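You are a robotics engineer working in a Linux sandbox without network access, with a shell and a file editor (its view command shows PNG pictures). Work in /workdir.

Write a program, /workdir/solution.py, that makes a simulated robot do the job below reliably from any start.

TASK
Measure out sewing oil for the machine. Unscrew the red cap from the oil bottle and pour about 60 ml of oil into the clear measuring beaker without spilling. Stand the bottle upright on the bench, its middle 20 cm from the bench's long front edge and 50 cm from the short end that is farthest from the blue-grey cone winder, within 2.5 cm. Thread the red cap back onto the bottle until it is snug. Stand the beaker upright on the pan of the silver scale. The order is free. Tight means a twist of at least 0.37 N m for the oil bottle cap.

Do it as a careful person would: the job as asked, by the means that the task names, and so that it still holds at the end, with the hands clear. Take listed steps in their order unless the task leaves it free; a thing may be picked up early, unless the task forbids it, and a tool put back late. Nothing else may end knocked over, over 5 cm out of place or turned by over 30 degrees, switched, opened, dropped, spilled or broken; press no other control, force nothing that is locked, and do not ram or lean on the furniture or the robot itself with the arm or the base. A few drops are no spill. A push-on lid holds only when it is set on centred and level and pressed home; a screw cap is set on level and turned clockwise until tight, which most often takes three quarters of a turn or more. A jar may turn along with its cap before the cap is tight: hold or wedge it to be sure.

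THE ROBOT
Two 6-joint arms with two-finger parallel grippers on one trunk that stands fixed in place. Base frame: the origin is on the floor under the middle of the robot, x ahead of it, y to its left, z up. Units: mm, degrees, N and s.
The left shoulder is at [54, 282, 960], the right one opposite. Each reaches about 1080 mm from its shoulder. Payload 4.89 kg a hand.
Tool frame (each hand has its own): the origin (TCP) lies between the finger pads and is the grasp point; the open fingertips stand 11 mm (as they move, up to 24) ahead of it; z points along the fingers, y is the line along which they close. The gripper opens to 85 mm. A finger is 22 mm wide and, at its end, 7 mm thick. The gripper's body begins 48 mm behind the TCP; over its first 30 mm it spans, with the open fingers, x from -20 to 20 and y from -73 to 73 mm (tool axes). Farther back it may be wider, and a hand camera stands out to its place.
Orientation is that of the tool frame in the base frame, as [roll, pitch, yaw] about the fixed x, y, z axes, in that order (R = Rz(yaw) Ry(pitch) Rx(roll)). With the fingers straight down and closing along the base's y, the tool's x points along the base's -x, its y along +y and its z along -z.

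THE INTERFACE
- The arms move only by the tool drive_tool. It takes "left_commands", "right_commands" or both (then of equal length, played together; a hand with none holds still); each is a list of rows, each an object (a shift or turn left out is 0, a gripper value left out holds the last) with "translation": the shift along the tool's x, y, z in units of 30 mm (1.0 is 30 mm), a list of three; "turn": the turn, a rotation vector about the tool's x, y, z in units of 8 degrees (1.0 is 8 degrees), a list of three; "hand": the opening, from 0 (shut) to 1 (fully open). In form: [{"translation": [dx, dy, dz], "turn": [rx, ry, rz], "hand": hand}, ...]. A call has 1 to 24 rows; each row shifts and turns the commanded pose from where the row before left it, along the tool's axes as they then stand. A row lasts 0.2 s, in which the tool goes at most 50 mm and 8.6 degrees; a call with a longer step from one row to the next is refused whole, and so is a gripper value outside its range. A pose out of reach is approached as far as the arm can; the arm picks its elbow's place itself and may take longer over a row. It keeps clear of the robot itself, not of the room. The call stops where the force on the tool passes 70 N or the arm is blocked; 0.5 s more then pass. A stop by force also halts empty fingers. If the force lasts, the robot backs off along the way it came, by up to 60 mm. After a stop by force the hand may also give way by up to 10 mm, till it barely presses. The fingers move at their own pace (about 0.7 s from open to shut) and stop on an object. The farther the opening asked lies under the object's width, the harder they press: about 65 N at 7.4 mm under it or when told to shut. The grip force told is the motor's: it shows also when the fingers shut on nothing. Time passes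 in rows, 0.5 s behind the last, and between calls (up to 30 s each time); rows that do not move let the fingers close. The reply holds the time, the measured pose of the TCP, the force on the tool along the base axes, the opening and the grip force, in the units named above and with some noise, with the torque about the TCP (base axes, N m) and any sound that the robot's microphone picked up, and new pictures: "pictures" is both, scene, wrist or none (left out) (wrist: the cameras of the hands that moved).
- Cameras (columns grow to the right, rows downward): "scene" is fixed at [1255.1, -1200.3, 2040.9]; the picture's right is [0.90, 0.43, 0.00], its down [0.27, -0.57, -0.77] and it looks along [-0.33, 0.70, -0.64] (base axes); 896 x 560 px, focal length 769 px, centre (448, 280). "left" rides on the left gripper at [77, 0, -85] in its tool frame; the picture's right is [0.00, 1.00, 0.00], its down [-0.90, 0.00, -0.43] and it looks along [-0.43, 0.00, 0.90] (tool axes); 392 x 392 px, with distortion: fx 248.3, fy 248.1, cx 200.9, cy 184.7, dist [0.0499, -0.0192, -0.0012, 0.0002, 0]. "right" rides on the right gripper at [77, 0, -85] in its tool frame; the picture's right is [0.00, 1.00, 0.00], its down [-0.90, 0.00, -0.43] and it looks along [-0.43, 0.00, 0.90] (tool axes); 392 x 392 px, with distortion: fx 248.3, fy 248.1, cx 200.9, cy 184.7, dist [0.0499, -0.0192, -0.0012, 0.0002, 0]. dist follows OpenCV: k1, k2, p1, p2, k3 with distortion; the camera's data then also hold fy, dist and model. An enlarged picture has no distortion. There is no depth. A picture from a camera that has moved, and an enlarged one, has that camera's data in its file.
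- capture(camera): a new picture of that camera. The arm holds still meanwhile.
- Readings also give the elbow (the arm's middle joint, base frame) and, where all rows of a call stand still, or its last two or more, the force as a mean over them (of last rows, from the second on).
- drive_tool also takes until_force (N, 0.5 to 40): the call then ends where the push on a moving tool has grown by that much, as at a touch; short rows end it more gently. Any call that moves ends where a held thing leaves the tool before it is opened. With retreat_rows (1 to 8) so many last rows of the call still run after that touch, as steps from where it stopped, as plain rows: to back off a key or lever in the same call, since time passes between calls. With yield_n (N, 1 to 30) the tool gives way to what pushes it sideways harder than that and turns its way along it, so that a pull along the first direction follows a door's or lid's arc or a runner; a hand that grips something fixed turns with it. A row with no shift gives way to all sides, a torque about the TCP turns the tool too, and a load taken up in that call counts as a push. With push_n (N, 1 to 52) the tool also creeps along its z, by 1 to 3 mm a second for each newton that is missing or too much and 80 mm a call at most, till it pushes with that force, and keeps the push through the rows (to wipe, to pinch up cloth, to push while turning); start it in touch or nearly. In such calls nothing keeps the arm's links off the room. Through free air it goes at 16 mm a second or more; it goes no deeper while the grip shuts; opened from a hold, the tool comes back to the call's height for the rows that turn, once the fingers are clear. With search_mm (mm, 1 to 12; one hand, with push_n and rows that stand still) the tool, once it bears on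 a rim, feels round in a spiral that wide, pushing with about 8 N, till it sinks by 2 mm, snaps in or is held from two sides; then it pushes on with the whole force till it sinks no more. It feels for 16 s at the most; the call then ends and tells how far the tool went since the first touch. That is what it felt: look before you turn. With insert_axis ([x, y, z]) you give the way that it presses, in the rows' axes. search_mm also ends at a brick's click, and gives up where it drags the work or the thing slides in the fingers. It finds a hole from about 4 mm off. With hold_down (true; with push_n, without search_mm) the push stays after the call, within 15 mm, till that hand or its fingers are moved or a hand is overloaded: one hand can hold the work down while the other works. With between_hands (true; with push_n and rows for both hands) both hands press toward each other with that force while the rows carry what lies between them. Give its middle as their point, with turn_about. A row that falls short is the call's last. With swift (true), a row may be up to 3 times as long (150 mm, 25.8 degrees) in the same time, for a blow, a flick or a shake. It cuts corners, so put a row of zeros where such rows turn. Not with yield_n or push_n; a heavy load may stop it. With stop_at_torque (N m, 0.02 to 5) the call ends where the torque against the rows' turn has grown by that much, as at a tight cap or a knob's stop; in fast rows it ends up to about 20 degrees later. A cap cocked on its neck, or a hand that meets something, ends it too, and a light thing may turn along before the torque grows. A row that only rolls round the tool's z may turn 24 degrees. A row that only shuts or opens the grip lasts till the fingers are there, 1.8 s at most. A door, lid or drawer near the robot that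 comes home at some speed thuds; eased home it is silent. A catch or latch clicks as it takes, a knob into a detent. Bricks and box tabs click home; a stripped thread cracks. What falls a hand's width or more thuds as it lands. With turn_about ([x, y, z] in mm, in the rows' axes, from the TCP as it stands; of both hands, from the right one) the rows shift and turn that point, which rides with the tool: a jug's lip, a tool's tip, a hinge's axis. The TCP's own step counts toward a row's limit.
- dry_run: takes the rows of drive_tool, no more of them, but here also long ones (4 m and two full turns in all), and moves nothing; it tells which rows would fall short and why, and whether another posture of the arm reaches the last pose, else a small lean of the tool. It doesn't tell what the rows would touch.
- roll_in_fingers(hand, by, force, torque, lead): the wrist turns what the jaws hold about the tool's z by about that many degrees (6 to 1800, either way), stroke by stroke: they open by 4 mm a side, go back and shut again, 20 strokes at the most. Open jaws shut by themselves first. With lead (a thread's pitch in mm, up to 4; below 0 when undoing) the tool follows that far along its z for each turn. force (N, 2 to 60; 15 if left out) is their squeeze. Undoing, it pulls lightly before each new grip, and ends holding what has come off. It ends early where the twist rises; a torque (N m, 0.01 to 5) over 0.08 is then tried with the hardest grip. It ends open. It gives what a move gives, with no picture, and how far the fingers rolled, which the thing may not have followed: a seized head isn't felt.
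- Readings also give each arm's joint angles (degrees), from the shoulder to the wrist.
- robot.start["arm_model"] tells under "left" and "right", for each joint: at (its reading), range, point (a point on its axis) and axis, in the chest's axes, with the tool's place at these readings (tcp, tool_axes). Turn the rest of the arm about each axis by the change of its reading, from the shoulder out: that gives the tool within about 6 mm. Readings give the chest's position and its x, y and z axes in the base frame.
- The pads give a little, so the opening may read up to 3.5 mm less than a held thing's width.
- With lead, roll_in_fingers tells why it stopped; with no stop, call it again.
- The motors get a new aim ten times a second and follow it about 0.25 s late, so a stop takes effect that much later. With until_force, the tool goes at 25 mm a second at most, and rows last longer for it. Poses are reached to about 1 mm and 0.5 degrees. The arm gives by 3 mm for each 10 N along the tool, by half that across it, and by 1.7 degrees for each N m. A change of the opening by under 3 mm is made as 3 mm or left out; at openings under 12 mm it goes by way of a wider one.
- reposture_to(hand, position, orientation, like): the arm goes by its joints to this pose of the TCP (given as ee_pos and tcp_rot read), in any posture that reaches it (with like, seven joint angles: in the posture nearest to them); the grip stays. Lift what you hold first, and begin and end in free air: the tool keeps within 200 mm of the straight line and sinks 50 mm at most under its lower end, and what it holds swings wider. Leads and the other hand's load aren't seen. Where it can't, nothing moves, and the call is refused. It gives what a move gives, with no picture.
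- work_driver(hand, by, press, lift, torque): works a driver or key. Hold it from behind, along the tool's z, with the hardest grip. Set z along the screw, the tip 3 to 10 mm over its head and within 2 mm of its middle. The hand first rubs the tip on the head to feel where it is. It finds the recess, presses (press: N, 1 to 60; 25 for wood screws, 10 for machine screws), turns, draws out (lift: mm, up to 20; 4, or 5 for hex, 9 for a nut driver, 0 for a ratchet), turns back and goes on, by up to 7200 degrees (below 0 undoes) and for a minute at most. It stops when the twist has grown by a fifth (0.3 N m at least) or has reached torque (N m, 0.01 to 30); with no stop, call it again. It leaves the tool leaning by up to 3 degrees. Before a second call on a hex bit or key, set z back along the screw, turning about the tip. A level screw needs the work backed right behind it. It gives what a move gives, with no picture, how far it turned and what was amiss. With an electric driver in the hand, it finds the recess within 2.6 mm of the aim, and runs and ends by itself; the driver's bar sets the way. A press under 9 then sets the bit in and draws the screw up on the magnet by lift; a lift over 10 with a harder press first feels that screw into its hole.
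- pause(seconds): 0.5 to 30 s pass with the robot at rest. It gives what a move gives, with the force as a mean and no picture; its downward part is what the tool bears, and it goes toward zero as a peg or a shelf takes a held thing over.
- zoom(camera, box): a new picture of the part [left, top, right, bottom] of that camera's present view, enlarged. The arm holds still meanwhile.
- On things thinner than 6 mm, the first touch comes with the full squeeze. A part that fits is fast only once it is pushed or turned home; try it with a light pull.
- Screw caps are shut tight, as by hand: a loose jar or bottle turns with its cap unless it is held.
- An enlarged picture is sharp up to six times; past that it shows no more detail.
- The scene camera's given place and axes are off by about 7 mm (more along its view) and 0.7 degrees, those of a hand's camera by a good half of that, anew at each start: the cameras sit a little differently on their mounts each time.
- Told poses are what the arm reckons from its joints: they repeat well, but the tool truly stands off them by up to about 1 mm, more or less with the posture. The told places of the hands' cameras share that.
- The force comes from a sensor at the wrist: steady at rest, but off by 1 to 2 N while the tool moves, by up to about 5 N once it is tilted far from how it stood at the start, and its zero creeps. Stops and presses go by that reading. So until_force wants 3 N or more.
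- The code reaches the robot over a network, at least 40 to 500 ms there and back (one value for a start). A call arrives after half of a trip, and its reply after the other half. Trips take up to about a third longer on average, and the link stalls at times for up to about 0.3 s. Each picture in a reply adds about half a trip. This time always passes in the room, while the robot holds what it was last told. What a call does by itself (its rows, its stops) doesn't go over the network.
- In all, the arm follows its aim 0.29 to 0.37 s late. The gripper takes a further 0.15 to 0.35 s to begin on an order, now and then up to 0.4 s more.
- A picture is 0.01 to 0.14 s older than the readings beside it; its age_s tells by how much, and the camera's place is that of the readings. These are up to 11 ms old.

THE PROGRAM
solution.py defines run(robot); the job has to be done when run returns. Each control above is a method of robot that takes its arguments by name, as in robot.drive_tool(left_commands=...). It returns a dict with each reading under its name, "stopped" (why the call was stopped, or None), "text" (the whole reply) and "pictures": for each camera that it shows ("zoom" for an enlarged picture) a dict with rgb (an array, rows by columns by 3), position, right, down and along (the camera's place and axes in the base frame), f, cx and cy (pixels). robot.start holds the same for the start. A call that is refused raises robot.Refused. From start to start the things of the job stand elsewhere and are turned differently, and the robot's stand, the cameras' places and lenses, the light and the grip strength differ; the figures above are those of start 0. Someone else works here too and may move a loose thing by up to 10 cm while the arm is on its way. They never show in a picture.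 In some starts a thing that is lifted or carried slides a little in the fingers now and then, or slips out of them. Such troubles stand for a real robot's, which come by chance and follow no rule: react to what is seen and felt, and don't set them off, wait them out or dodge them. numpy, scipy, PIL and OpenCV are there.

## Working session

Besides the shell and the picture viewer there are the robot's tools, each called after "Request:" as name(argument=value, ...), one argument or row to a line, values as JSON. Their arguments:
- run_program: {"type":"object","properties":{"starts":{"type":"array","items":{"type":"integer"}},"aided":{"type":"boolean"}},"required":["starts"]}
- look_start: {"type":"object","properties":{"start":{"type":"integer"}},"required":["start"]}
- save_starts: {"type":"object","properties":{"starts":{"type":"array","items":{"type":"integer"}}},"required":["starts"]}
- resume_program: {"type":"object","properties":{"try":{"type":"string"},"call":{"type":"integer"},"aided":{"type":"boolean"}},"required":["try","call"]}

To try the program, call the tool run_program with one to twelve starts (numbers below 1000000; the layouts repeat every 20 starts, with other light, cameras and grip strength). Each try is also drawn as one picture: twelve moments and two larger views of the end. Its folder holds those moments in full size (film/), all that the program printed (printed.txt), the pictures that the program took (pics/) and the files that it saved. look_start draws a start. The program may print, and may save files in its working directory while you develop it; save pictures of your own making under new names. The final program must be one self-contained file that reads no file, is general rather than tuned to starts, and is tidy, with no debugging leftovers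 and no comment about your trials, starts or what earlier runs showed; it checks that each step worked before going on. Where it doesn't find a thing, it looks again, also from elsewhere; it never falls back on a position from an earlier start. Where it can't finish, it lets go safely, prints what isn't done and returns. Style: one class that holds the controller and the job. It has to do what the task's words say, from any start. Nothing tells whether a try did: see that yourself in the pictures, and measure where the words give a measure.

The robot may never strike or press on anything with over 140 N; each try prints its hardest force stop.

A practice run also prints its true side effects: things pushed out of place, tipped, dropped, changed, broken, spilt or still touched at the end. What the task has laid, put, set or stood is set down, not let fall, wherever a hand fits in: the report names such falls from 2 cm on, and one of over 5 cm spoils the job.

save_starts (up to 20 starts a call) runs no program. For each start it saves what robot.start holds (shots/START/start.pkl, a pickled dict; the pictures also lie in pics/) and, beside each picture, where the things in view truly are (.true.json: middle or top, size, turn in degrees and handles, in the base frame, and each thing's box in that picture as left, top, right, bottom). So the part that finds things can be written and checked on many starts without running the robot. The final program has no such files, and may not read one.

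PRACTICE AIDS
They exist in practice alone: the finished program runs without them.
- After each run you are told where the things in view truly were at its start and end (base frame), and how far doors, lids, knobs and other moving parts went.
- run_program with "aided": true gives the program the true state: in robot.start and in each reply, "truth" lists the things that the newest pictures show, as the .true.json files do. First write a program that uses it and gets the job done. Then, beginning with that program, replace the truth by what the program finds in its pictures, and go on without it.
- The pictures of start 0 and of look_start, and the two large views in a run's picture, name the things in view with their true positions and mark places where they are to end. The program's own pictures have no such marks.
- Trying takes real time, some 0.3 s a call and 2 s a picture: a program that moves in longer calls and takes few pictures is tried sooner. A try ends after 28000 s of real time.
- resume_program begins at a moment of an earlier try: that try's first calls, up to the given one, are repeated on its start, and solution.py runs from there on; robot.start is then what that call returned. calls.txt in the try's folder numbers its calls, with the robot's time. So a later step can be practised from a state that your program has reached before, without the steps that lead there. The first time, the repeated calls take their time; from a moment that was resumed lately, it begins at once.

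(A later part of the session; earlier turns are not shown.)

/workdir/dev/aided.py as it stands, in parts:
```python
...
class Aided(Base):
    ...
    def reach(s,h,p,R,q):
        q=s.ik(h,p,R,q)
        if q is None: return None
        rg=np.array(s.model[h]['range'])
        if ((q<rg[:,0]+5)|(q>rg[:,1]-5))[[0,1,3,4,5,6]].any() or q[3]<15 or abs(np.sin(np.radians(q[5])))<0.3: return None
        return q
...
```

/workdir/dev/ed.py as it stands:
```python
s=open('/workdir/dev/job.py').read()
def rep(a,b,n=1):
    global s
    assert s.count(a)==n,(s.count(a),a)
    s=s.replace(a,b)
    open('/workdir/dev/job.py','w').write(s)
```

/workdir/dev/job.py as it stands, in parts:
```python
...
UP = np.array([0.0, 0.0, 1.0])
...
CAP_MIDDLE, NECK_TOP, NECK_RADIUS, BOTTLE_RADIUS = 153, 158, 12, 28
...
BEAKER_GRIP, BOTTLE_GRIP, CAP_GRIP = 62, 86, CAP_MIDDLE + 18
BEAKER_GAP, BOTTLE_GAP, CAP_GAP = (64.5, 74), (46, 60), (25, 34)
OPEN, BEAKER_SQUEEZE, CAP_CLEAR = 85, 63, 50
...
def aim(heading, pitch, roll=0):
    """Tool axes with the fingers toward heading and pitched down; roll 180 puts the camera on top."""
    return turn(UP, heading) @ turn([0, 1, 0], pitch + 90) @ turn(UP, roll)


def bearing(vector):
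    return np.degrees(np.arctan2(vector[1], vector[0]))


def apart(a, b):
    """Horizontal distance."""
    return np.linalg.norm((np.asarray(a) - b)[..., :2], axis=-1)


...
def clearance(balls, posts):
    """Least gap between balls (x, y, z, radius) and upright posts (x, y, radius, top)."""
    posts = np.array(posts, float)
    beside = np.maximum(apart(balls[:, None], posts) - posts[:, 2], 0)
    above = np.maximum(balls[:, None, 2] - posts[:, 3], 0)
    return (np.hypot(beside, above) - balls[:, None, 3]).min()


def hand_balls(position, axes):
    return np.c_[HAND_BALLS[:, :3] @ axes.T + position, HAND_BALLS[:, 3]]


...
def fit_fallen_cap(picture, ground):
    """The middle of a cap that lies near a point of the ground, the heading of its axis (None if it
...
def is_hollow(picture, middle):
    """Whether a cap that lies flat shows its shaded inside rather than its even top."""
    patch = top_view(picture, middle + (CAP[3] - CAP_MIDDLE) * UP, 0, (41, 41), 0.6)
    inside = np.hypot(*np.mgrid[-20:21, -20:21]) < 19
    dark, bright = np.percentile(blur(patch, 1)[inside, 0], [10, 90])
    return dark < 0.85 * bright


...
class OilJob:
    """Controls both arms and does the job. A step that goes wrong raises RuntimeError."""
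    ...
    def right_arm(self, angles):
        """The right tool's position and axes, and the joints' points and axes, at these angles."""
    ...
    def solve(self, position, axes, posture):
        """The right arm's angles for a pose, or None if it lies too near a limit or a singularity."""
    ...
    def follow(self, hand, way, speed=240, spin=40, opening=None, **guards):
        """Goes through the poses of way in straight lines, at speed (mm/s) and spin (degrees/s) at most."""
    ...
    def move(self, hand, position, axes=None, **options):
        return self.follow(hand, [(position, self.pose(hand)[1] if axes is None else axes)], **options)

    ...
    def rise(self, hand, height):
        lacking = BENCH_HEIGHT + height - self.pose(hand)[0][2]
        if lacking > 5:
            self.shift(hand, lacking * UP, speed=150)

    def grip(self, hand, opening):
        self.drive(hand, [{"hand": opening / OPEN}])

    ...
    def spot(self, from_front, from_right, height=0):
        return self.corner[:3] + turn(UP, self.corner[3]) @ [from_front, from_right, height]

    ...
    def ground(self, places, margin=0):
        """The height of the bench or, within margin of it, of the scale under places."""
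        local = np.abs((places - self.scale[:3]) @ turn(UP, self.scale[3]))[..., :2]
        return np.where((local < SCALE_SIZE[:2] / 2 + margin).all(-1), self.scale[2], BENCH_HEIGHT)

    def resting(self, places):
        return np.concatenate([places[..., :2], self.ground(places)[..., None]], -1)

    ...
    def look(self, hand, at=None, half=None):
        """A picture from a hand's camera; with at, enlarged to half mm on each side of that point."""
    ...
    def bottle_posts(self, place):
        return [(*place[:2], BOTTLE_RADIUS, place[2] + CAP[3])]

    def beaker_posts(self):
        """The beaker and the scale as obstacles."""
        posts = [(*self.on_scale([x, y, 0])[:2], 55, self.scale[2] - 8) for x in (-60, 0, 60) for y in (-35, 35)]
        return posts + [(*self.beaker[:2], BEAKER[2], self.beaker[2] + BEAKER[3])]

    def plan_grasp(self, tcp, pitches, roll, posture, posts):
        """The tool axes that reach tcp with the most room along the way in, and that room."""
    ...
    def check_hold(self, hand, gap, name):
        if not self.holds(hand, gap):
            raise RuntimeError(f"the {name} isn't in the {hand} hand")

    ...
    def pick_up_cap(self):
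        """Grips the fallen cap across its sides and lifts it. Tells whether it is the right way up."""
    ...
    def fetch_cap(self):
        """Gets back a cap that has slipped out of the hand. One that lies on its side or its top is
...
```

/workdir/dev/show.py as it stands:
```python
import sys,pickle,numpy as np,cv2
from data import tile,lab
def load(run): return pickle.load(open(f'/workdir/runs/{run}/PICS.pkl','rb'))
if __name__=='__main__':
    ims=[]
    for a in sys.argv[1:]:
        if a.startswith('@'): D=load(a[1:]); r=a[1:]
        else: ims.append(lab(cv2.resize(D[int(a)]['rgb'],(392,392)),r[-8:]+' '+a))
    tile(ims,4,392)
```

```bash
cd /workdir; grep -A400 INJECT runs/030_start4/log.txt | grep -v -e read_display -e fit_red | cut -c1-280 | head -60; for s in 0 1 2 3; do echo == $s; grep -e fit_fallen -e is_hollow -e INJECT -e "STEP f" -e TEXT runs/030_start$s/log.txt | cut -c1-260; done
```

```text
[131 170.5] INJECT recap left
[131 176.0] PRINT recap: the left arm was stopped: injected slip
[131 176.0] STEP clear_hands
[132 177.7]    grip left 50 50.4 0.0
[133 179.0]    guarded right True [688.2 198.7 886.6] [3.0, 0.9, 1.3]
[134 180.7]    grip right 85 85.1 0.0
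[137 182.8]    cap_height None torque [0.19, 0.03, 0.02]
[138 186.0] STEP fetch_cap
[145 201.2]     fit_fallen_cap p55 [835.4 -54.8 807.5] None 0.72 err[le cap] [  32.4  -12.8 -252.5]{'name': 'oil bottle cap', 'centre': [803.0, -42.0, 1060.0], 'size': [30.0, 30.0, 16.0], 'yaw': 148.0, 'tilt': 44, 'foot_top_z': [1040.0, 1079.0]} (0.7s)
[145 201.2]     is_hollow p55 True (0.0s)
[146 205.0] STOPPED drive_tool stopped in row 9 (left hand): the arm was blocked (forearm on something outside); the commanded pose is now the measured one
[146 205.0] PRINT fetch_cap: the left arm was stopped: stopped in row 9 (left hand): the arm was blocked (forearm on something outside); the commanded pose is now the measured one
[146 205.0] STEP clear_hands
[147 207.1] STEP fetch_cap
[154 221.1]     fit_fallen_cap p57 [835.4 -54.9 807.5] None 0.71 err[le cap] [  32.4  -12.9 -252.5]{'name': 'oil bottle cap', 'centre': [803.0, -42.0, 1060.0], 'size': [30.0, 30.0, 16.0], 'yaw': 148.0, 'tilt': 44, 'foot_top_z': [1040.0, 1079.0]} (0.6s)
[154 221.1]     is_hollow p57 True (0.0s)
[155 224.9] STOPPED drive_tool stopped in row 9 (left hand): the arm was blocked (forearm on something outside); the commanded pose is now the measured one
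[155 224.9] PRINT fetch_cap: the left arm was stopped: stopped in row 9 (left hand): the arm was blocked (forearm on something outside); the commanded pose is now the measured one
[155 224.9] STEP clear_hands
[156 227.1] STEP fetch_cap
[163 240.5]     fit_fallen_cap p59 [835.4 -54.7 807.5] None 0.71 err[le cap] [  32.4  -12.7 -252.5]{'name': 'oil bottle cap', 'centre': [803.0, -42.0, 1060.0], 'size': [30.0, 30.0, 16.0], 'yaw': 148.0, 'tilt': 44, 'foot_top_z': [1040.0, 1079.0]} (0.6s)
[163 240.5]     is_hollow p59 True (0.0s)
[164 244.3] STOPPED drive_tool stopped in row 9 (left hand): the arm was blocked (forearm on something outside); the commanded pose is now the measured one
[164 244.3] PRINT fetch_cap: the left arm was stopped: stopped in row 9 (left hand): the arm was blocked (forearm on something outside); the commanded pose is now the measured one
[164 244.3] STEP clear_hands
[165 246.4] STEP fetch_cap
[172 263.3]     fit_fallen_cap p61 [836.  -54.8 807.5] None 0.70 err[le cap] [  33.   -12.8 -252.5]{'name': 'oil bottle cap', 'centre': [803.0, -42.0, 1060.0], 'size': [30.0, 30.0, 16.0], 'yaw': 148.0, 'tilt': 44, 'foot_top_z': [1040.0, 1079.0]} (0.6s)
[172 263.3]     is_hollow p61 True (0.0s)
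[174 269.5]    guarded left False [830.  -43.4 825.2] [0.9, -1.5, -0.5]
[175 271.2]    grip left 0 29.2 63.7
[179 283.3]    guarded left True [613.8 382.7 827.3] [1.5, -1.0, 1.9]
[180 284.8]    grip left 50 49.7 0.0
[181 287.6] STEP fetch_cap
[192 311.2] PRINT fetch_cap: the bottle isn't where it was
[192 311.2] STEP clear_hands
[193 313.1] STEP find_things
[218 348.6] STEP take_bottle
[225 360.9] PRINT take_bottle: the bottle isn't where it was
[225 360.9] STEP clear_hands
[226 362.8] STEP take_bottle
[228 366.2] TEXT right hand out of reach, approached as far as the arm can: row 4 (row 4: the arm would meet the robot's body; short by 30.0 mm and 2.0 degrees)
[228 366.2] PRINT take_bottle: the right hand fell short of its aim
[228 366.2] STEP clear_hands
[229 367.8] STEP take_bottle
[231 370.6] TEXT right hand out of reach, approached as far as the arm can: row 4 (row 4: the arm would meet the robot's body; short by 30.0 mm and 2.0 degrees)
[231 370.6] PRINT take_bottle: the right hand fell short of its aim
[231 370.6] STEP clear_hands
[232 372.1] STEP take_bottle
[234 375.0] TEXT right hand out of reach, approached as far as the arm can: row 4 (row 4: the arm would meet the robot's body; short by 30.0 mm and 2.0 degrees)
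[234 375.0] PRINT take_bottle: the right hand fell short of its aim
[234 375.0] STEP clear_hands
[235 376.5] STEP inspect
[238 383.7] STEP clear_hands
[238 383.7] PRINT Poured 52 g of oil. Not done: stand the bottle in its place; screw the cap on snug.
[238 383.7] END goal [692.  201.6 800. ] failures {'recap': 1, 'fetch_cap': 4, 'take_bottle': 4}
== 0
[ 20  20.4] STEP find_things
[ 90 106.1] INJECT pour left
[ 97 119.5] STEP fetch_cap
[104 133.9]     fit_fallen_cap p35 [789.4 -35.7 807.5] None 0.70 err[le cap] [ 1.4  0.3 -0.5]{'name': 'oil bottle cap', 'centre': [788.0, -36.0, 808.0], 'size': [30.0, 30.0, 16.0], 'yaw': -80.0, 'tilt': 180, 'foot_top_z': [800.0, 816.0]} (0.6s)
[104 133.9]     is_hollow p35 True (0.0s)
[112 154.2] STEP fetch_cap
[120 167.7]     fit_fallen_cap p38 [661.3 365.6 814.7] 90 0.70 err[le cap] [ 0.3  1.6 -0.3]{'name': 'oil bottle cap', 'centre': [661.0, 364.0, 815.0], 'size': [30.0, 30.0, 16.0], 'yaw': 0.0, 'tilt': 90, 'foot_top_z': [794.0, 836.0]} (0.7s)
[128 187.7] STEP fetch_cap
[136 201.4]     fit_fallen_cap p41 [657.  391.6 807.5] None 0.71 err[le cap] [ 0.   0.6 -0.5]{'name': 'oil bottle cap', 'centre': [657.0, 391.0, 808.0], 'size': [30.0, 30.0, 16.0], 'yaw': -31.0, 'tilt': 0, 'foot_top_z': [800.0, 816.0]} (0.6s)
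[136 201.4]     is_hollow p41 False (0.0s)
== 1
[ 20  22.0] STEP find_things
[ 92 121.4] INJECT pour left
[ 99 135.0] STEP fetch_cap
[106 150.0]     fit_fallen_cap p37 [836.6 147.7 807.5] None 0.69 err[le cap] [ 0.6 -0.3 -0.5]{'name': 'oil bottle cap', 'centre': [836.0, 148.0, 808.0], 'size': [30.0, 30.0, 16.0], 'yaw': -121.0, 'tilt': 180, 'foot_top_z': [800.0, 816.0]} (0.6s)
[106 150.0]     is_hollow p37 True (0.0s)
[114 171.5] STEP fetch_cap
[122 185.0]     fit_fallen_cap p40 [662.8 412.7 814.7] 90 0.68 err[le cap] [-0.2  0.7 -0.3]{'name': 'oil bottle cap', 'centre': [663.0, 412.0, 815.0], 'size': [30.0, 30.0, 16.0], 'yaw': 0.0, 'tilt': 90, 'foot_top_z': [794.0, 835.0]} (0.7s)
[130 205.8] STEP fetch_cap
[138 219.3]     fit_fallen_cap p43 [657.8 438.8 807.5] None 0.70 err[le cap] [-0.2 -0.2 -0.5]{'name': 'oil bottle cap', 'centre': [658.0, 439.0, 808.0], 'size': [30.0, 30.0, 16.0], 'yaw': 73.0, 'tilt': 0, 'foot_top_z': [800.0, 816.0]} (0.6s)
[138 219.3]     is_hollow p43 False (0.0s)
== 2
[ 20  26.8] STEP find_things
[ 76 116.8] INJECT pour left
[ 83 134.4] STEP fetch_cap
[ 90 152.0]     fit_fallen_cap p31 [853.3 -36.6 807.5] None 0.65 err[le cap] [ 0.3  0.4 -0.5]{'name': 'oil bottle cap', 'centre': [853.0, -37.0, 808.0], 'size': [30.0, 30.0, 16.0], 'yaw': -77.0, 'tilt': 180, 'foot_top_z': [800.0, 816.0]} (0.6s)
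[ 90 152.0]     is_hollow p31 True (0.0s)
[ 99 179.4] STEP fetch_cap
[107 195.0]     fit_fallen_cap p34 [558.6 412.4 814.7] 90 0.69 err[le cap] [ 0.6  1.4 -0.3]{'name': 'oil bottle cap', 'centre': [558.0, 411.0, 815.0], 'size': [30.0, 30.0, 16.0], 'yaw': 180.0, 'tilt': 90, 'foot_top_z': [798.0, 832.0]} (0.7s)
[115 218.3] STEP fetch_cap
[123 233.7]     fit_fallen_cap p37 [553.5 435.7 807.5] None 0.72 err[le cap] [ 0.5  0.7 -0.5]{'name': 'oil bottle cap', 'centre': [553.0, 435.0, 808.0], 'size': [30.0, 30.0, 16.0], 'yaw': -73.0, 'tilt': 0, 'foot_top_z': [800.0, 816.0]} (0.6s)
[123 233.7]     is_hollow p37 False (0.0s)
== 3
[ 20  19.1] STEP find_things
[ 76  88.5] INJECT pour left
[ 83 102.2] STEP fetch_cap
[ 90 118.2]     fit_fallen_cap p31 [762.   25.3 807.5] None 0.69 err[le cap] [-0.  -0.7 -0.5]{'name': 'oil bottle cap', 'centre': [762.0, 26.0, 808.0], 'size': [30.0, 30.0, 16.0], 'yaw': -52.0, 'tilt': 180, 'foot_top_z': [800.0, 816.0]} (0.6s)
[ 90 118.2]     is_hollow p31 True (0.0s)
[ 98 138.3] STEP fetch_cap
[106 151.1]     fit_fallen_cap p34 [609.7 365.5 814.7] 90 0.70 err[le cap] [-0.3 -0.5 -0.3]{'name': 'oil bottle cap', 'centre': [610.0, 366.0, 815.0], 'size': [30.0, 30.0, 16.0], 'yaw': 0.0, 'tilt': 90, 'foot_top_z': [796.0, 834.0]} (0.6s)
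[114 170.9] STEP fetch_cap
[122 183.1]     fit_fallen_cap p37 [605.9 391.3 807.5] None 0.71 err[le cap] [-0.1 -0.7 -0.5]{'name': 'oil bottle cap', 'centre': [606.0, 392.0, 808.0], 'size': [30.0, 30.0, 16.0], 'yaw': -56.0, 'tilt': 0, 'foot_top_z': [800.0, 816.0]} (0.7s)
[122 183.1]     is_hollow p37 False (0.0s)
```

View /workdir/runs/030_start4/film.png

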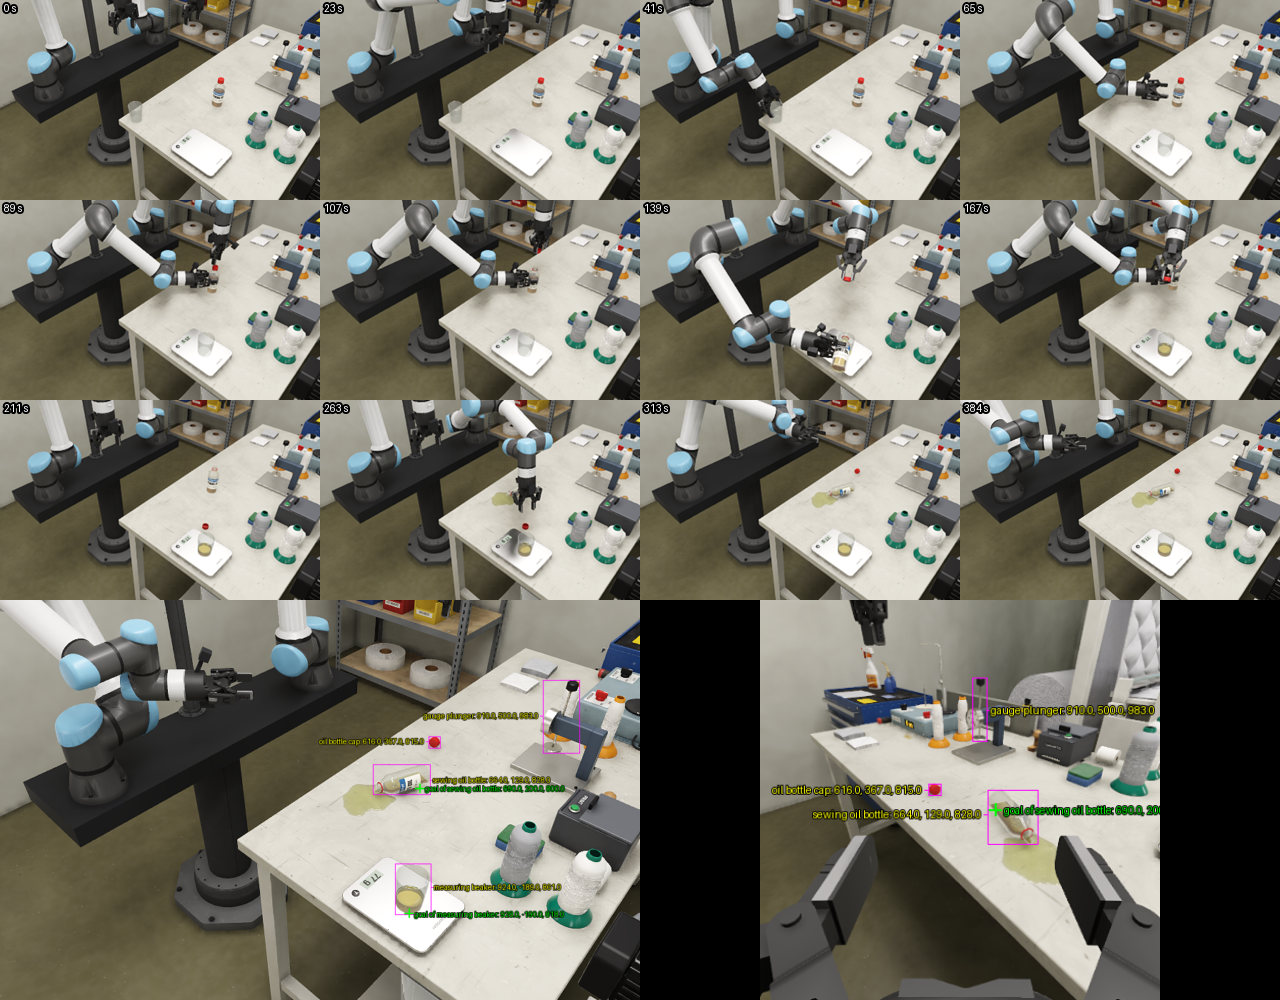

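```bash
cd /workdir/dev; python3 - <<'EOF'
import pickle,numpy as np
np.set_printoptions(precision=1,suppress=True,linewidth=200)
st=pickle.load(open('/workdir/shots/4/start.pkl','rb'))
for h in('left','right'):
    m=st['arm_model'][h]
    for k in m: print(h,k,np.array(m[k]).round(1).tolist())
    print(st[h+'_elbow'],st[h+'_joint angles'])
print(st['chest position'])
EOF
grep -n "solve(\|right_arm(" job.py; ls ../runs/030_start4/film; sed -n 146,152p ../runs/030_start4/calls.txt
```

```text
left at [9.8, 0.0, 0.0, 87.7, 87.7, 90.0, 9.8]
left range [[-170.0, 170.0], [-95.0, 112.0], [0.0, 0.0], [2.0, 164.0], [-66.0, 273.0], [-170.0, 170.0], [-175.0, 175.0]]
left point [[60.0, 420.0, 0.0], [36.6, 284.0, 0.0], [36.6, 284.0, 0.0], [58.9, 413.1, 425.0], [444.9, 346.7, 440.6], [423.4, 221.6, 440.6], [522.0, 204.6, 340.6]]
left axis [[0.0, 0.0, -1.0], [0.2, 1.0, 0.0], [0.0, 0.0, 0.0], [0.2, 1.0, 0.0], [-0.2, -1.0, 0.0], [1.0, -0.2, 0.0], [-0.0, 0.0, 1.0]]
405:    def right_arm(self, angles):
417:    def solve(self, position, axes, posture):
421:            tcp, tool, points, joints = self.right_arm(angles)
428:            change = jacobian.T @ np.linalg.solve(jacobian @ jacobian.T + 25 * np.eye(6), error)
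496:        angles = self.solve(position, axes, posture)
739:            angles = self.solve(tcp, axes, posture)
741:                balls = np.vstack([hand_balls(tcp, axes), np.c_[self.right_arm(angles)[2][4:6], [60, 60]]])
762:            if self.solve(*way[0], "steep" if axes[2, 2] < -0.5 else "level") is not None:
00_0s.png
01_23s.png
02_41s.png
03_65s.png
04_89s.png
05_107s.png
06_139s.png
07_167s.png
08_211s.png
09_263s.png
10_313s.png
11_384s.png
146 201.2 s drive_tool
147 201.4 s zoom
148 205.0 s drive_tool
149 207.1 s drive_tool
150 210.6 s drive_tool
151 212.7 s drive_tool
152 214.6 s drive_toolTraceback (most recent call last):
  File "<stdin>", line 6, in <module>
numpy._core._exceptions._UFuncOutputCastingError: Cannot cast ufunc 'multiply' output from dtype('float64') to dtype('bool') with casting rule 'same_kind'
```

View /workdir/runs/030_start5/film.png

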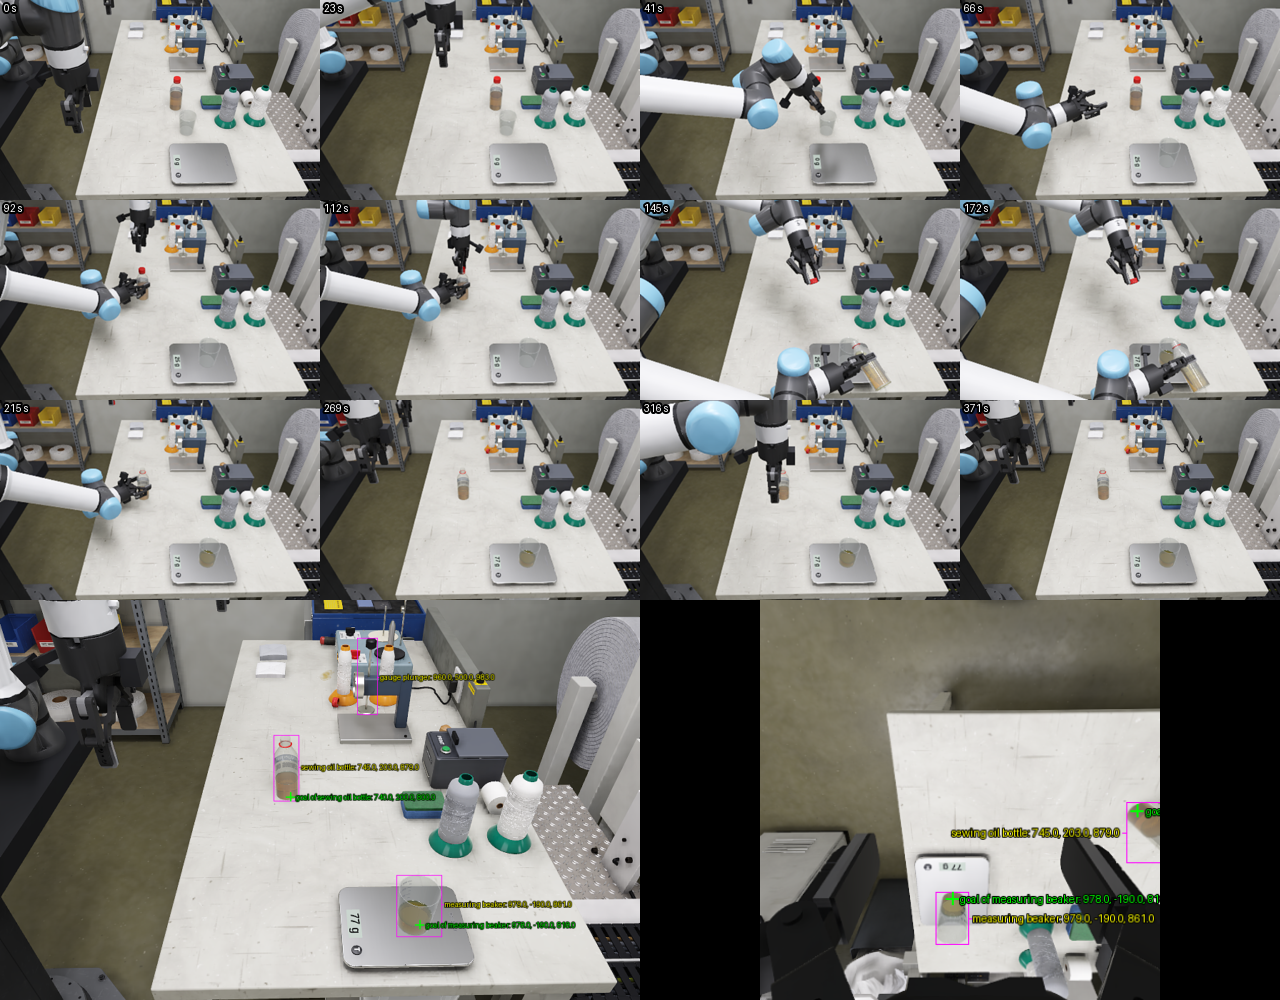

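```bash
cd /workdir/dev; cp job.py job_pre8.py; cat > e8.py <<'EOF'
from ed import rep
rep('''# Joint angles from which the right arm's two postures are solved.
POSTURES = {"steep": [20, 40, 0, 80, 150, 90, 0], "level": [20, 50, 0, 70, 30, -85, 0]}
''','''# The arm, and the joint angles from which a posture is solved.
POSTURES = {"steep": ("right", [20, 40, 0, 80, 150, 90, 0]), "level": ("right", [20, 50, 0, 70, 30, -85, 0]),
            "left": ("left", [20, 30, 0, 70, 100, 90, 0])}
''')
rep('''    def right_arm(self, angles):
        """The right tool's position and axes, and the joints' points and axes, at these angles."""
        arm = self.arms["right"]
''','''    def arm_at(self, hand, angles):
        """The tool's position and axes, and the joints' points and axes, at these angles."""
        arm = self.arms[hand]
''')
rep('''        """The right arm's angles for a pose, or None if it lies too near a limit or a singularity."""
        angles = np.array(POSTURES[posture], float)
        for _ in range(60):
            tcp, tool, points, joints = self.right_arm(angles)
''','''        """The arm's angles for a pose, or None if it lies too near a limit or a singularity."""
        hand, angles = POSTURES[posture]
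        for _ in range(60):
            tcp, tool, points, joints = self.arm_at(hand, angles)
''')
rep('''np.array(self.arms["right"]["range"]).T''','''np.array(self.arms[hand]["range"]).T''')
rep('''            angles += np.degrees(change''','''            angles = angles + np.degrees(change''')
rep('''    def heading_to(self, place):''','''    def arm_balls(self, position, axes, posture):
        """The hand, wrist and forearm at a pose as balls, or None if the pose is out of reach."""
        angles = self.solve(position, axes, posture)
        if angles is None:
            return None
        elbow, *wrist = self.arm_at(POSTURES[posture][0], angles)[2][3:6]
        links = np.vstack([np.linspace(elbow, wrist[0], 8), wrist[1]])
        return np.vstack([hand_balls(position, axes), np.c_[links, np.full(len(links), 60)]])

    def heading_to(self, place):''')
rep('''            angles = self.solve(tcp, axes, posture)
            if angles is not None:
                balls = np.vstack([hand_balls(tcp, axes), np.c_[self.right_arm(angles)[2][4:6], [60, 60]]])
''','''            balls = self.arm_balls(tcp, axes, posture)
            if balls is not None:
''')
rep('''            room = clearance(hand_balls(tcp, axes), self.bottle_posts(self.bottle) + self.beaker_posts())
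            if room > 0 and self.ground(tcp + np.outer([-33, 33], axes[:, 1]), 11).max() < middle[2]:
                grasps.append((min(room, 30) - 0.05 * abs(heading + 30), tcp, axes))
        if not grasps:
            raise RuntimeError("there is no room to take the cap")
        _, tcp, axes = max(grasps, key=lambda grasp: grasp[0])
''','''            balls = self.arm_balls(tcp, axes, "left")
            if balls is not None and self.ground(tcp + np.outer([-33, 33], axes[:, 1]), 11).max() < middle[2]:
                room = clearance(balls, self.bottle_posts(self.bottle) + self.beaker_posts()[-1:])
                grasps.append((min(room, 50) - 0.05 * abs(heading), tcp, axes))
        merit, tcp, axes = max(grasps, key=lambda grasp: grasp[0], default=(0, None, None))
        if merit < 15:
            raise RuntimeError("there is no room to take the cap")
''')
EOF
python3 e8.py; cat o8.py | head -40
```

```text
import pickle,numpy as np,sys,time,glob,json
import job as J
class R:
    Refused=Exception
    def __init__(s,n): s.start=pickle.load(open(f'/workdir/shots/{n}/start.pkl','rb'))
j=J.OilJob(R(5))
print('     ',*[f'{x:4d}' for x in range(440,1081,40)])
for y in range(320,-381,-50):
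    row=[]
    for x in range(440,1081,40):
        tcp=np.array([x,y,862.])
        ok=[p for p in (60,50,40,30) if j.solve(tcp,J.aim(j.heading_to(tcp),p),'steep') is not None and j.solve(tcp-260*J.aim(j.heading_to(tcp),p)[:,2],J.aim(j.heading_to(tcp),p),'steep') is not None]
        row.append(f'{ok[0]:4d}' if ok else '   -')
    print(f'{y:5d}',*row)
for d in sorted(glob.glob('/workdir/runs/0[12]*_start*/PICS.pkl')):
    P=pickle.load(open(d,'rb')); seq=[]
    for p in P:
        for t in p.get('truth',{}).values():
            if t['name']=='measuring beaker':
                c=np.array(t['centre'])
                if not seq or np.linalg.norm(c-seq[-1])>30: seq.append(c)
    if len(seq)>2: print(d.split('/')[-2],[tuple(int(v) for v in c[:2]) for c in seq[:-1]])
```

```bash
cd /workdir/dev; cat > e9.py <<'EOF'
from ed import rep
import ed
i=ed.s.index('    def pick_up_cap(self):'); j=ed.s.index('    def fetch_cap(self):')
rep(ed.s[i:j],'''    def pick_up_cap(self):
        """Grips the fallen cap across its sides and lifts it. Tells whether it is the right way up."""
        self.follow("left", [(self.fallen + height * UP, aim(-30, 75)) for height in (220, 130)], opening=CAP_CLEAR)
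        picture = self.look("left", self.fallen + 10 * UP, 45)
        middle, axis, score = fit_fallen_cap(picture, self.fallen)
        if score < 0.25:
            raise RuntimeError("the cap isn't where it was")
        inverted = axis is None and is_hollow(picture, middle)
        tcp, axes = self.plan_cap(middle, range(-90, 91, 15) if axis is None else [axis], 45 if inverted else 90)
        self.follow("left", [(tcp + height * UP, axes) for height in (130, 40)], speed=120)
        self.move("left", tcp, until_force=4)
        self.grip("left", 0)
        self.check_hold("left", CAP_GAP, "cap")
        self.rise("left", 270)
        self.check_hold("left", CAP_GAP, "cap")
        return axis is None and not inverted

''')
rep('''    def in_the_way(self, bottle):''','''    def plan_cap(self, middle, headings, pitch):
        """The left hand's pose with the most room for taking a cap that lies on the ground."""
        plans = []
        for heading in headings:
            axes = aim(heading, pitch)
            tcp = middle - (CAP_GRIP - CAP_MIDDLE) * axes[:, 2] + 7 * np.cos(np.radians(pitch)) * UP
            balls, fingers = self.arm_balls(tcp, axes, "left"), tcp + np.outer([-33, 33], axes[:, 1])
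            if balls is not None and self.ground(fingers, 11).max() < middle[2]:
                room = clearance(balls[4:], self.bottle_posts(self.bottle) + self.beaker_posts())
                plans += [(min(room, 50) - 0.05 * abs(heading), tcp, axes)] * (room > 15)
        if not plans:
            raise RuntimeError("there is no room to take the cap")
        return max(plans, key=lambda plan: plan[0])[1:]

    def in_the_way(self, bottle):''')
rep('''                plans += [(min(room, 50) - 0.05 * abs(heading), tcp, axes)] * (room > 15)
''','''                if room > 15:
                    plans.append((min(room, 50) - 0.05 * abs(heading), tcp, axes))
''')
EOF
python3 e9.py; cat > o9.py <<'EOF'
import pickle,numpy as np,sys
import job as J
for run in ('030_start4','030_start5'):
    S=pickle.load(open(f'/workdir/runs/{run}/STATES.pkl','rb')); st=[v for k,v in S.items() if v['cap']=='off' and v['bottle'] is not None][1]
    j=J.OilJob.__new__(J.OilJob); j.__dict__.update(st); j.bottle=j.goal
    print(run,j.bottle,j.scale,j.corner)
    for u in range(460,30,-50):
        rows=[]
        for kind in ('inv','up','side'):
            row=[]
            for v in range(720,100,-50):
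                p=j.resting(j.spot(u,v))+[0,0,7.5]
                if J.apart(p,j.bottle)<125: row.append('  B '); continue
                def ok(hs,pitch):
                    try: return J.bearing(j.plan_cap(p,hs,pitch)[1][:,1])-90
                    except RuntimeError: return None
                if kind=='side': row.append(f'{sum(ok([h],90) is not None for h in range(-60,120,30)):3d} '); continue
                r=ok(range(-90,91,15),45 if kind=='inv' else 90)
                row.append('  - ' if r is None else f'{(r+180)%360-180:4.0f}')
            rows.append(''.join(row))
        print(f'{u:4d}',' | '.join(rows))
EOF
python3 o9.py
```

```text
030_start4 [691.99400074 201.62297133 800.        ] [ 9.08611184e+02 -1.87930609e+02  8.18000000e+02  2.15608657e-01] [ 4.90946516e+02 -2.97956761e+02  8.00000000e+02 -1.20083342e-01]
 460    0   0 -15 -30 -45 -60 -75 -90 -90 -75  -   -   -  |    0   0   0   0  -   -   -   -   -   -   -   -   -  |   6   6   6   6   0   0   0   0   0   0   0   0   0 
 410    0   0 -15 -30 -45 -75 -90 -90 -90 -90  -  -15 -15 |    0   0   0   0   0   0   0   0  -   -   -   -   -  |   6   6   6   6   6   6   6   6   0   0   0   0   0 
 360    0   0 -15 -45 -75 -90 -90  60  45  15  -    0   0 |    0   0   0   0 -30  15   0   0   0 -60  -   -   -  |   6   6   6   6   6   6   6   6   6   6   0   0   0 
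 310    0   0 -30 -75  B   B   90  75  45  15 -15   0   0 |    0   0   0 -15  B   B   15   0   0 -30 -60  -   -  |   6   6   6   5   B   B   5   6   6   6   3   0   0 
 260    0   0 -45  B   B   B   B   60   0   0   0   0   0 |    0   0  15  B   B   B   B    0   0   0   0   0  -  |   6   6   5   B   B   B   B   6   6   6   6   6   0 
 210    0   0  B   B   B   B   B   15   0   0   0   0   0 |    0   0  B   B   B   B   B   45   0   0   0   0   0 |   6   6   B   B   B   B   B   6   6   6   6   6   6 
 160    0   0   0  B   B   B   B    0   0   0   0   0   0 |    0   0  60  B   B   B   B  -60   0   0   0   0   0 |   6   6   5   B   B   B   B   6   6   6   6   6   6 
 110    0   0   0  B   B   B   B    0   0   0   0   0   0 |    0   0   0  B   B   B   B    0   0   0   0   0   0 |   6   6   6   B   B   B   B   6   6   6   6   6   6 
  60    0   0   0   0   0   0   0   0   0   0   0   0   0 |    0   0   0   0  30 -30   0   0   0   0   0   0   0 |   6   6   6   6   6   6   6   6   6   6   6   6   6 
030_start5 [741.77531383 199.52423712 800.        ] [ 9.62354879e+02 -1.90279713e+02  8.18000000e+02  4.52308645e-01] [ 5.43699061e+02 -3.01240975e+02  8.00000000e+02  2.20276308e-01]
 460    0   0 -15 -30 -45 -60 -75 -75  -   -   -   -   -  |   -   -   -   -   -   -   -   -   -   -   -   -   -  |   0   0   0   0   0   0   0   0   0   0   0   0   0 
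 410    0   0 -15 -30 -45 -75 -90 -90 -90  15  -  -15  -  |    0   0   0   0  -   -   -   -   -   -   -   -   -  |   6   6   6   6   0   0   0   0   0   0   0   0   0 
 360    0   0   0 -45 -75 -90 -90  60  45  15  -    0   0 |    0   0   0   0 -30  15   0   0  -   -   -   -   -  |   6   6   6   6   6   6   6   6   0   0   0   0   0 
 310    0   0 -30 -75  B   B   75  75  45  15   0   0   0 |    0   0   0 -15  B   B   15   0   0 -15  -   -   -  |   6   6   6   5   B   B   5   6   6   6   0   0   0 
 260    0   0 -45  B   B   B   B   30   0   0   0   0   0 |    0   0  15  B   B   B   B    0   0   0   0  -   -  |   6   6   5   B   B   B   B   6   6   6   6   0   0 
 210    0   0  B   B   B   B   B   15   0   0   0   0   0 |    0   0  B   B   B   B   B   45   0   0   0   0  -  |   6   6   B   B   B   B   B   6   6   6   6   6   0 
 160    0   0   0  B   B   B   B    0   0   0   0   0   0 |    0   0  60  B   B   B   B   30   0   0   0   0   0 |   6   6   5   B   B   B   B   6   6   6   6   6   6 
 110    0   0   0  B   B   B   B    0   0   0   0   0   0 |    0   0   0  B   B   B   B    0   0   0   0   0   0 |   6   6   6   B   B   B   B   6   6   6   6   6   6 
  60    0   0   0   0   0   0   0   0   0   0   0   0   0 |    0   0   0   0  30 -30   0   0   0   0   0   0   0 |   6   6   6   6   6   6   6   6   6   6   6   6   6 
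```

```bash
cd /workdir/dev; cat > o10.py <<'EOF'
import pickle,numpy as np,sys,time
import job as J, job_v2 as K
rng=np.random.default_rng(0); diff=n=0
for run in ('030_start4','030_start5','030_start2','030_start7'):
    S=pickle.load(open(f'/workdir/runs/{run}/STATES.pkl','rb')); st=[v for k,v in S.items() if v['beaker'] is not None][0]
    a=J.OilJob.__new__(J.OilJob); a.__dict__.update(st); b=K.OilJob.__new__(K.OilJob); b.__dict__.update(st)
    for i in range(25):
        bot=a.spot(rng.uniform(100,380),rng.uniform(300,520)); bea=a.spot(rng.uniform(40,400),rng.uniform(60,520))
        if J.apart(bot,bea)<80 or a.ground(bea,30)>800: continue
        out=[]
        for j in(a,b):
            j.beaker=bea; j.bottle=bot; t=time.process_time()
            try: g=j.plan_grasp(bea+[0,0,62],(60,50),0,'steep',j.bottle_posts(bot))
            except RuntimeError: g=(np.eye(3),-99)
            h=j.plan_grasp(bot+[0,0,86],(0,),180,'level',j.beaker_posts())
            out.append((g,h,time.process_time()-t))
        n+=1
        for k in(0,1):
            if not np.allclose(out[0][k][0],out[1][k][0]) or abs(min(out[0][k][1],40)-min(out[1][k][1],40))>1:
                diff+=1; print(run,k,bot,bea,[(round(J.bearing(o[k][0][:,2])),round(o[k][1])) for o in out])
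print(n,diff,out[0][2],out[1][2])
EOF
python3 o10.py; cd ..; rm dev/inject.txt; cat > solution.py <<'EOF'
import sys; sys.path.insert(0,'/workdir/dev')
import harness
def run(robot):
    harness.run(robot,resume=('030_start4',138))
EOF
```

```text
75 0 0.08097469100000154 0.08142844199999999
```

Request:
resume_program(
  try="030_start4",
  call=140,
  aided=true,
)

```text
start 4: the program ran to its end; ended at 429 s after 116 calls; force stops 0; side effects: none; picture: runs/031_start4/film.png
truly, at the start (base frame, mm): sewing oil bottle middle [778.0, 126.0, 879.0], turned 28.0 degrees; measuring beaker middle [551.0, -236.0, 843.0], turned 137.0 degrees; work bench top top [720.0, 450.0, 800.0], turned -90.0 degrees; bench scale pan top [928.0, -190.0, 818.0], turned -90.0 degrees; oil bottle cap middle [778.0, 126.0, 953.0], turned 28.0 degrees
truly, at the end (base frame, mm): sewing oil bottle middle [691.0, 202.0, 879.0], turned 31.0 degrees; measuring beaker middle [924.0, -189.0, 861.0], turned 131.0 degrees; work bench top top [720.0, 450.0, 800.0], turned -90.0 degrees; bench scale pan top [928.0, -190.0, 818.0], turned -90.0 degrees; oil bottle cap middle [691.0, 202.0, 954.0], turned 164.0 degrees; thickness gauge needle middle [876.0, 497.0, 935.0], turned to 298.8 degrees (shut -5.0, open 305.0); gauge plunger middle [910.0, 500.0, 983.0], slid to 49.8 (shut 0.0, open 50.0)
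truly, parts that move: bench scale tare button slides from 0 (shut) to 2 (open) mm: -0 at the start, -0 to -0 on the way, -0 at the end; gauge plunger slides from 0 (shut) to 50 (open) mm: 49.8 at the start, 49.8 to 49.8 on the way, 49.8 at the end; print button slides from 0 (shut) to 5 (open) mm: -0 at the start, -0 to -0 on the way, -0 at the end; printer lid turns from 0 (shut) to 105 (open) degrees: -0 at the start, -0 to -0 on the way, -0 at the end; thickness gauge needle turns from -5 (shut) to 305 (open) degrees: 298.8 at the start, 298.8 to 298.8 on the way, 298.8 at the end
Poured 52 g of oil. All is done.
```

```bash
cd /workdir; tail -12 runs/026_start111/calls.txt; cat runs/026_start111/printed.txt; grep STEP runs/028_start111/log.txt; python3 - <<'EOF'
import pickle,sys; sys.path.insert(0,'/workdir/dev')
S=pickle.load(open('/workdir/runs/028_start111/STATES.pkl','rb')); k=max(S); st=S[k]
st.update(cap='off',fallen=None,inspected=False); print(k,{a:st[a] for a in('bottle','beaker','posture','standing','oil','empty')})
pickle.dump({0:st},open('/workdir/runs/026_start111/STATES.pkl','wb'))
EOF
cat > solution.py <<'EOF'
import sys; sys.path.insert(0,'/workdir/dev')
import harness
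def run(robot):
    harness.run(robot,resume=('026_start111',0))
EOF
```

```text
145 155.0 s zoom
146 156.7 s drive_tool
147 158.3 s drive_tool
148 159.4 s drive_tool
149 160.9 s drive_tool
150 162.9 s drive_tool
151 162.9 s zoom
152 163.2 s zoom
153 165.4 s drive_tool
154 166.7 s drive_tool
155 166.8 s zoom
156 170.0 s drive_tool
recap: the left arm was stopped: stopped in row 3 (left hand): the held thing left the tool; the commanded pose is now the measured one
Poured 53 g of oil. Not done: screw the cap on snug.
[  0   0.0] STEP survey
[ 20  19.2] STEP find_things
[ 24  19.2] STEP place_beaker
[ 42  44.6] STEP take_bottle
[ 54  59.2] STEP stand_bottle
[ 61  65.3] STEP unscrew
[ 76  91.5] STEP pour
[134 144.0] STEP stand_bottle
[140 148.6] STEP recap
[165 186.7] STEP release_bottle
[169 192.6] STEP inspect
[172 198.4] STEP clear_hands
172 {'bottle': array([689.20928665, 200.78837827, 800.        ]), 'beaker': array([ 923.83573304, -193.90645803,  818.        ]), 'posture': 'level', 'standing': True, 'oil': 51, 'empty': 25}
```

Request:
resume_program(
  try="026_start111",
  call=153,
  aided=true,
)

```text
start 111: the program ran to its end; ended at 508 s after 317 calls; force stops 0; side effects: none; picture: runs/032_start111/film.png
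truly, at the start (base frame, mm): sewing oil bottle middle [713.0, 102.0, 879.0], turned 160.0 degrees; measuring beaker middle [827.0, 53.0, 843.0], turned 99.0 degrees; work bench top top [720.0, 450.0, 800.0], turned -90.0 degrees; bench scale pan top [928.0, -190.0, 818.0], turned -90.0 degrees; oil bottle cap middle [713.0, 102.0, 953.0], turned 160.0 degrees; bench scale tare button middle [824.0, -245.0, 819.0], slid to -0.0 (shut 0.0, open 2.0)
truly, at the end (base frame, mm): sewing oil bottle middle [690.0, 282.0, 879.0], turned 171.0 degrees; measuring beaker middle [927.0, -190.0, 861.0], turned 22.0 degrees; work bench top top [720.0, 450.0, 800.0], turned -90.0 degrees; bench scale pan top [928.0, -190.0, 818.0], turned -90.0 degrees; oil bottle cap middle [690.0, 282.0, 954.0], turned 48.0 degrees; thickness gauge needle middle [876.0, 497.0, 935.0], turned to 298.8 degrees (shut -5.0, open 305.0); gauge plunger middle [910.0, 500.0, 983.0], slid to 49.8 (shut 0.0, open 50.0)
truly, parts that move: bench scale tare button slides from 0 (shut) to 2 (open) mm: -0 at the start, -0 to -0 on the way, -0 at the end; thickness gauge needle turns from -5 (shut) to 305 (open) degrees: 298.8 at the start, 298.8 to 298.8 on the way, 298.8 at the end; gauge plunger slides from 0 (shut) to 50 (open) mm: 49.8 at the start, 49.8 to 49.8 on the way, 49.8 at the end; print button slides from 0 (shut) to 5 (open) mm: -0 at the start, -0 to -0 on the way, -0 at the end
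Poured 51 g of oil. Not done: stand the bottle in its place.
```

```bash
cd /workdir; grep -v -e read_display -e fit_red -e '  grip' -e ' hold' -e ' roll' runs/032_start111/log.txt | cut -c1-240 | head -70
```

```text
[  0 166.0] STEP fetch_cap
[ 17 191.7] STEP stand_bottle
[ 23 197.9]    guarded right True [686.3 279.6 885.8] [2.0, -0.6, 2.7]
[ 24 197.9] STEP release_bottle
[ 28 201.6]    cap_height 8.099999999999994 torque [0.02, -0.03, 0.0]
[ 29 204.1] STEP take_bottle
[ 40 215.0] STEP stand_bottle
[ 46 220.8]    guarded right True [687.  279.5 886.1] [2.2, -0.8, 2.8]
[ 47 220.8] STEP tighten
[ 70 256.0]    cap_height 5.099999999999994 torque [0.07, 0.04, -0.01]
[ 70 256.0] STEP release_bottle
[ 74 261.9] STEP take_bottle
[ 86 274.3] STEP stand_bottle
[ 92 280.0]    guarded right True [686.3 278.8 885.6] [2.1, -1.1, 2.9]
[ 93 280.0] STEP release_bottle
[ 97 286.1] STEP take_bottle
[108 296.6] STEP stand_bottle
[114 302.4]    guarded right True [687.1 279.  885.8] [2.4, -0.8, 2.8]
[115 302.4] STEP release_bottle
[119 308.4] STEP take_bottle
[130 318.9] STEP stand_bottle
[136 324.7]    guarded right True [686.9 279.2 886.4] [2.4, -0.4, 2.8]
[137 324.7] STEP release_bottle
[141 330.7] STEP take_bottle
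[152 341.0] STEP stand_bottle
[158 346.7]    guarded right True [686.  279.  886.3] [2.0, -1.3, 2.8]
[159 346.7] STEP release_bottle
[163 352.8] STEP take_bottle
[174 363.2] STEP stand_bottle
[180 369.1]    guarded right True [686.9 279.8 886. ] [2.4, -0.8, 2.4]
[181 369.1] STEP release_bottle
[185 374.8] STEP take_bottle
[196 385.0] STEP stand_bottle
[202 390.7]    guarded right True [686.9 278.9 886.8] [2.7, -1.1, 3.1]
[203 390.7] STEP release_bottle
[207 396.6] STEP take_bottle
[218 407.0] STEP stand_bottle
[224 412.7]    guarded right True [687.  278.9 886.3] [2.4, -1.2, 2.9]
[225 412.7] STEP release_bottle
[229 418.7] STEP take_bottle
[240 429.2] STEP stand_bottle
[246 434.9]    guarded right True [686.9 279.7 885.5] [2.3, -1.1, 2.7]
[247 434.9] STEP release_bottle
[251 440.8] STEP take_bottle
[262 451.2] STEP stand_bottle
[268 457.8]    guarded right True [686.3 279.5 886.5] [2.5, -1.1, 2.6]
[269 457.8] STEP release_bottle
[273 463.8] STEP take_bottle
[284 473.9] STEP stand_bottle
[290 479.6]    guarded right True [686.1 279.  885.7] [2.4, -1.1, 2.7]
[291 479.6] STEP release_bottle
[295 485.6] STEP take_bottle
[306 495.9] STEP stand_bottle
[312 501.6]    guarded right True [687.6 279.5 885.8] [2.1, -0.9, 3.0]
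[313 501.6] STEP release_bottle
[317 507.6] STEP clear_hands
[317 507.6] PRINT Poured 51 g of oil. Not done: stand the bottle in its place.
[317 507.6] END goal [689.3 200.7 800. ] failures {}
```

```bash
cd /workdir; head -14 runs/032_start111/log.txt | cut -c1-200; cd dev; python3 show.py @032_start111 0 1 2 3 4 5 6 12
```

```text
[  0 166.0] STEP fetch_cap
[  9 184.1]     fit_red p2 collar [695.7 204.5 808.7] 0.57 err[bottle] [2.7 0.5 8.7] (0.1s)
[  9 184.1]     fit_red p2 collar+collar [690.  199.4 802.6] 0.73 err[bottle] [-3.  -4.6  2.6] (0.1s)
[ 11 185.7]     fit_red p3 collar [688.5 198.5 802.1] 0.75 err[bottle] [-4.5 -5.5  2.1] (0.1s)
[ 11 185.7]     fit_red p3 collar+collar [689.7 199.6 801.8] 0.81 err[bottle] [-3.3 -4.4  1.8] (0.1s)
[ 13 187.3]     fit_red p4 collar [690.6 200.3 801.8] 0.69 err[bottle] [-2.4 -3.7  1.8] (0.1s)
[ 13 187.3]     fit_red p4 collar+collar [691.8 201.4 801.5] 0.78 err[bottle] [-1.2 -2.6  1.5] (0.1s)
[ 15 189.0]     fit_red p5 collar [691.9 201.8 801.8] 0.54 err[bottle] [-1.1 -2.2  1.8] (0.0s)
[ 15 189.0]     fit_red p5 collar+collar [692.2 202.2 801.4] 0.68 err[bottle] [-0.8 -1.8  1.4] (0.1s)
[ 16 191.7]    grip right 0 52.8 59.5
[ 17 191.7]     fit_red p6 collar [692.9 201.6 809.8] 0.59 err[bottle] [-1.1 -2.4  9.8] (0.1s)
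[ 17 191.7]     fit_red p6 collar+collar [694.  203.  801.4] 0.69 err[bottle] [ 0.  -1.   1.4] (0.1s)
[ 17 191.7]    hold [-84.5   0.6   2.9]
[ 17 191.7] STEP stand_bottle
```

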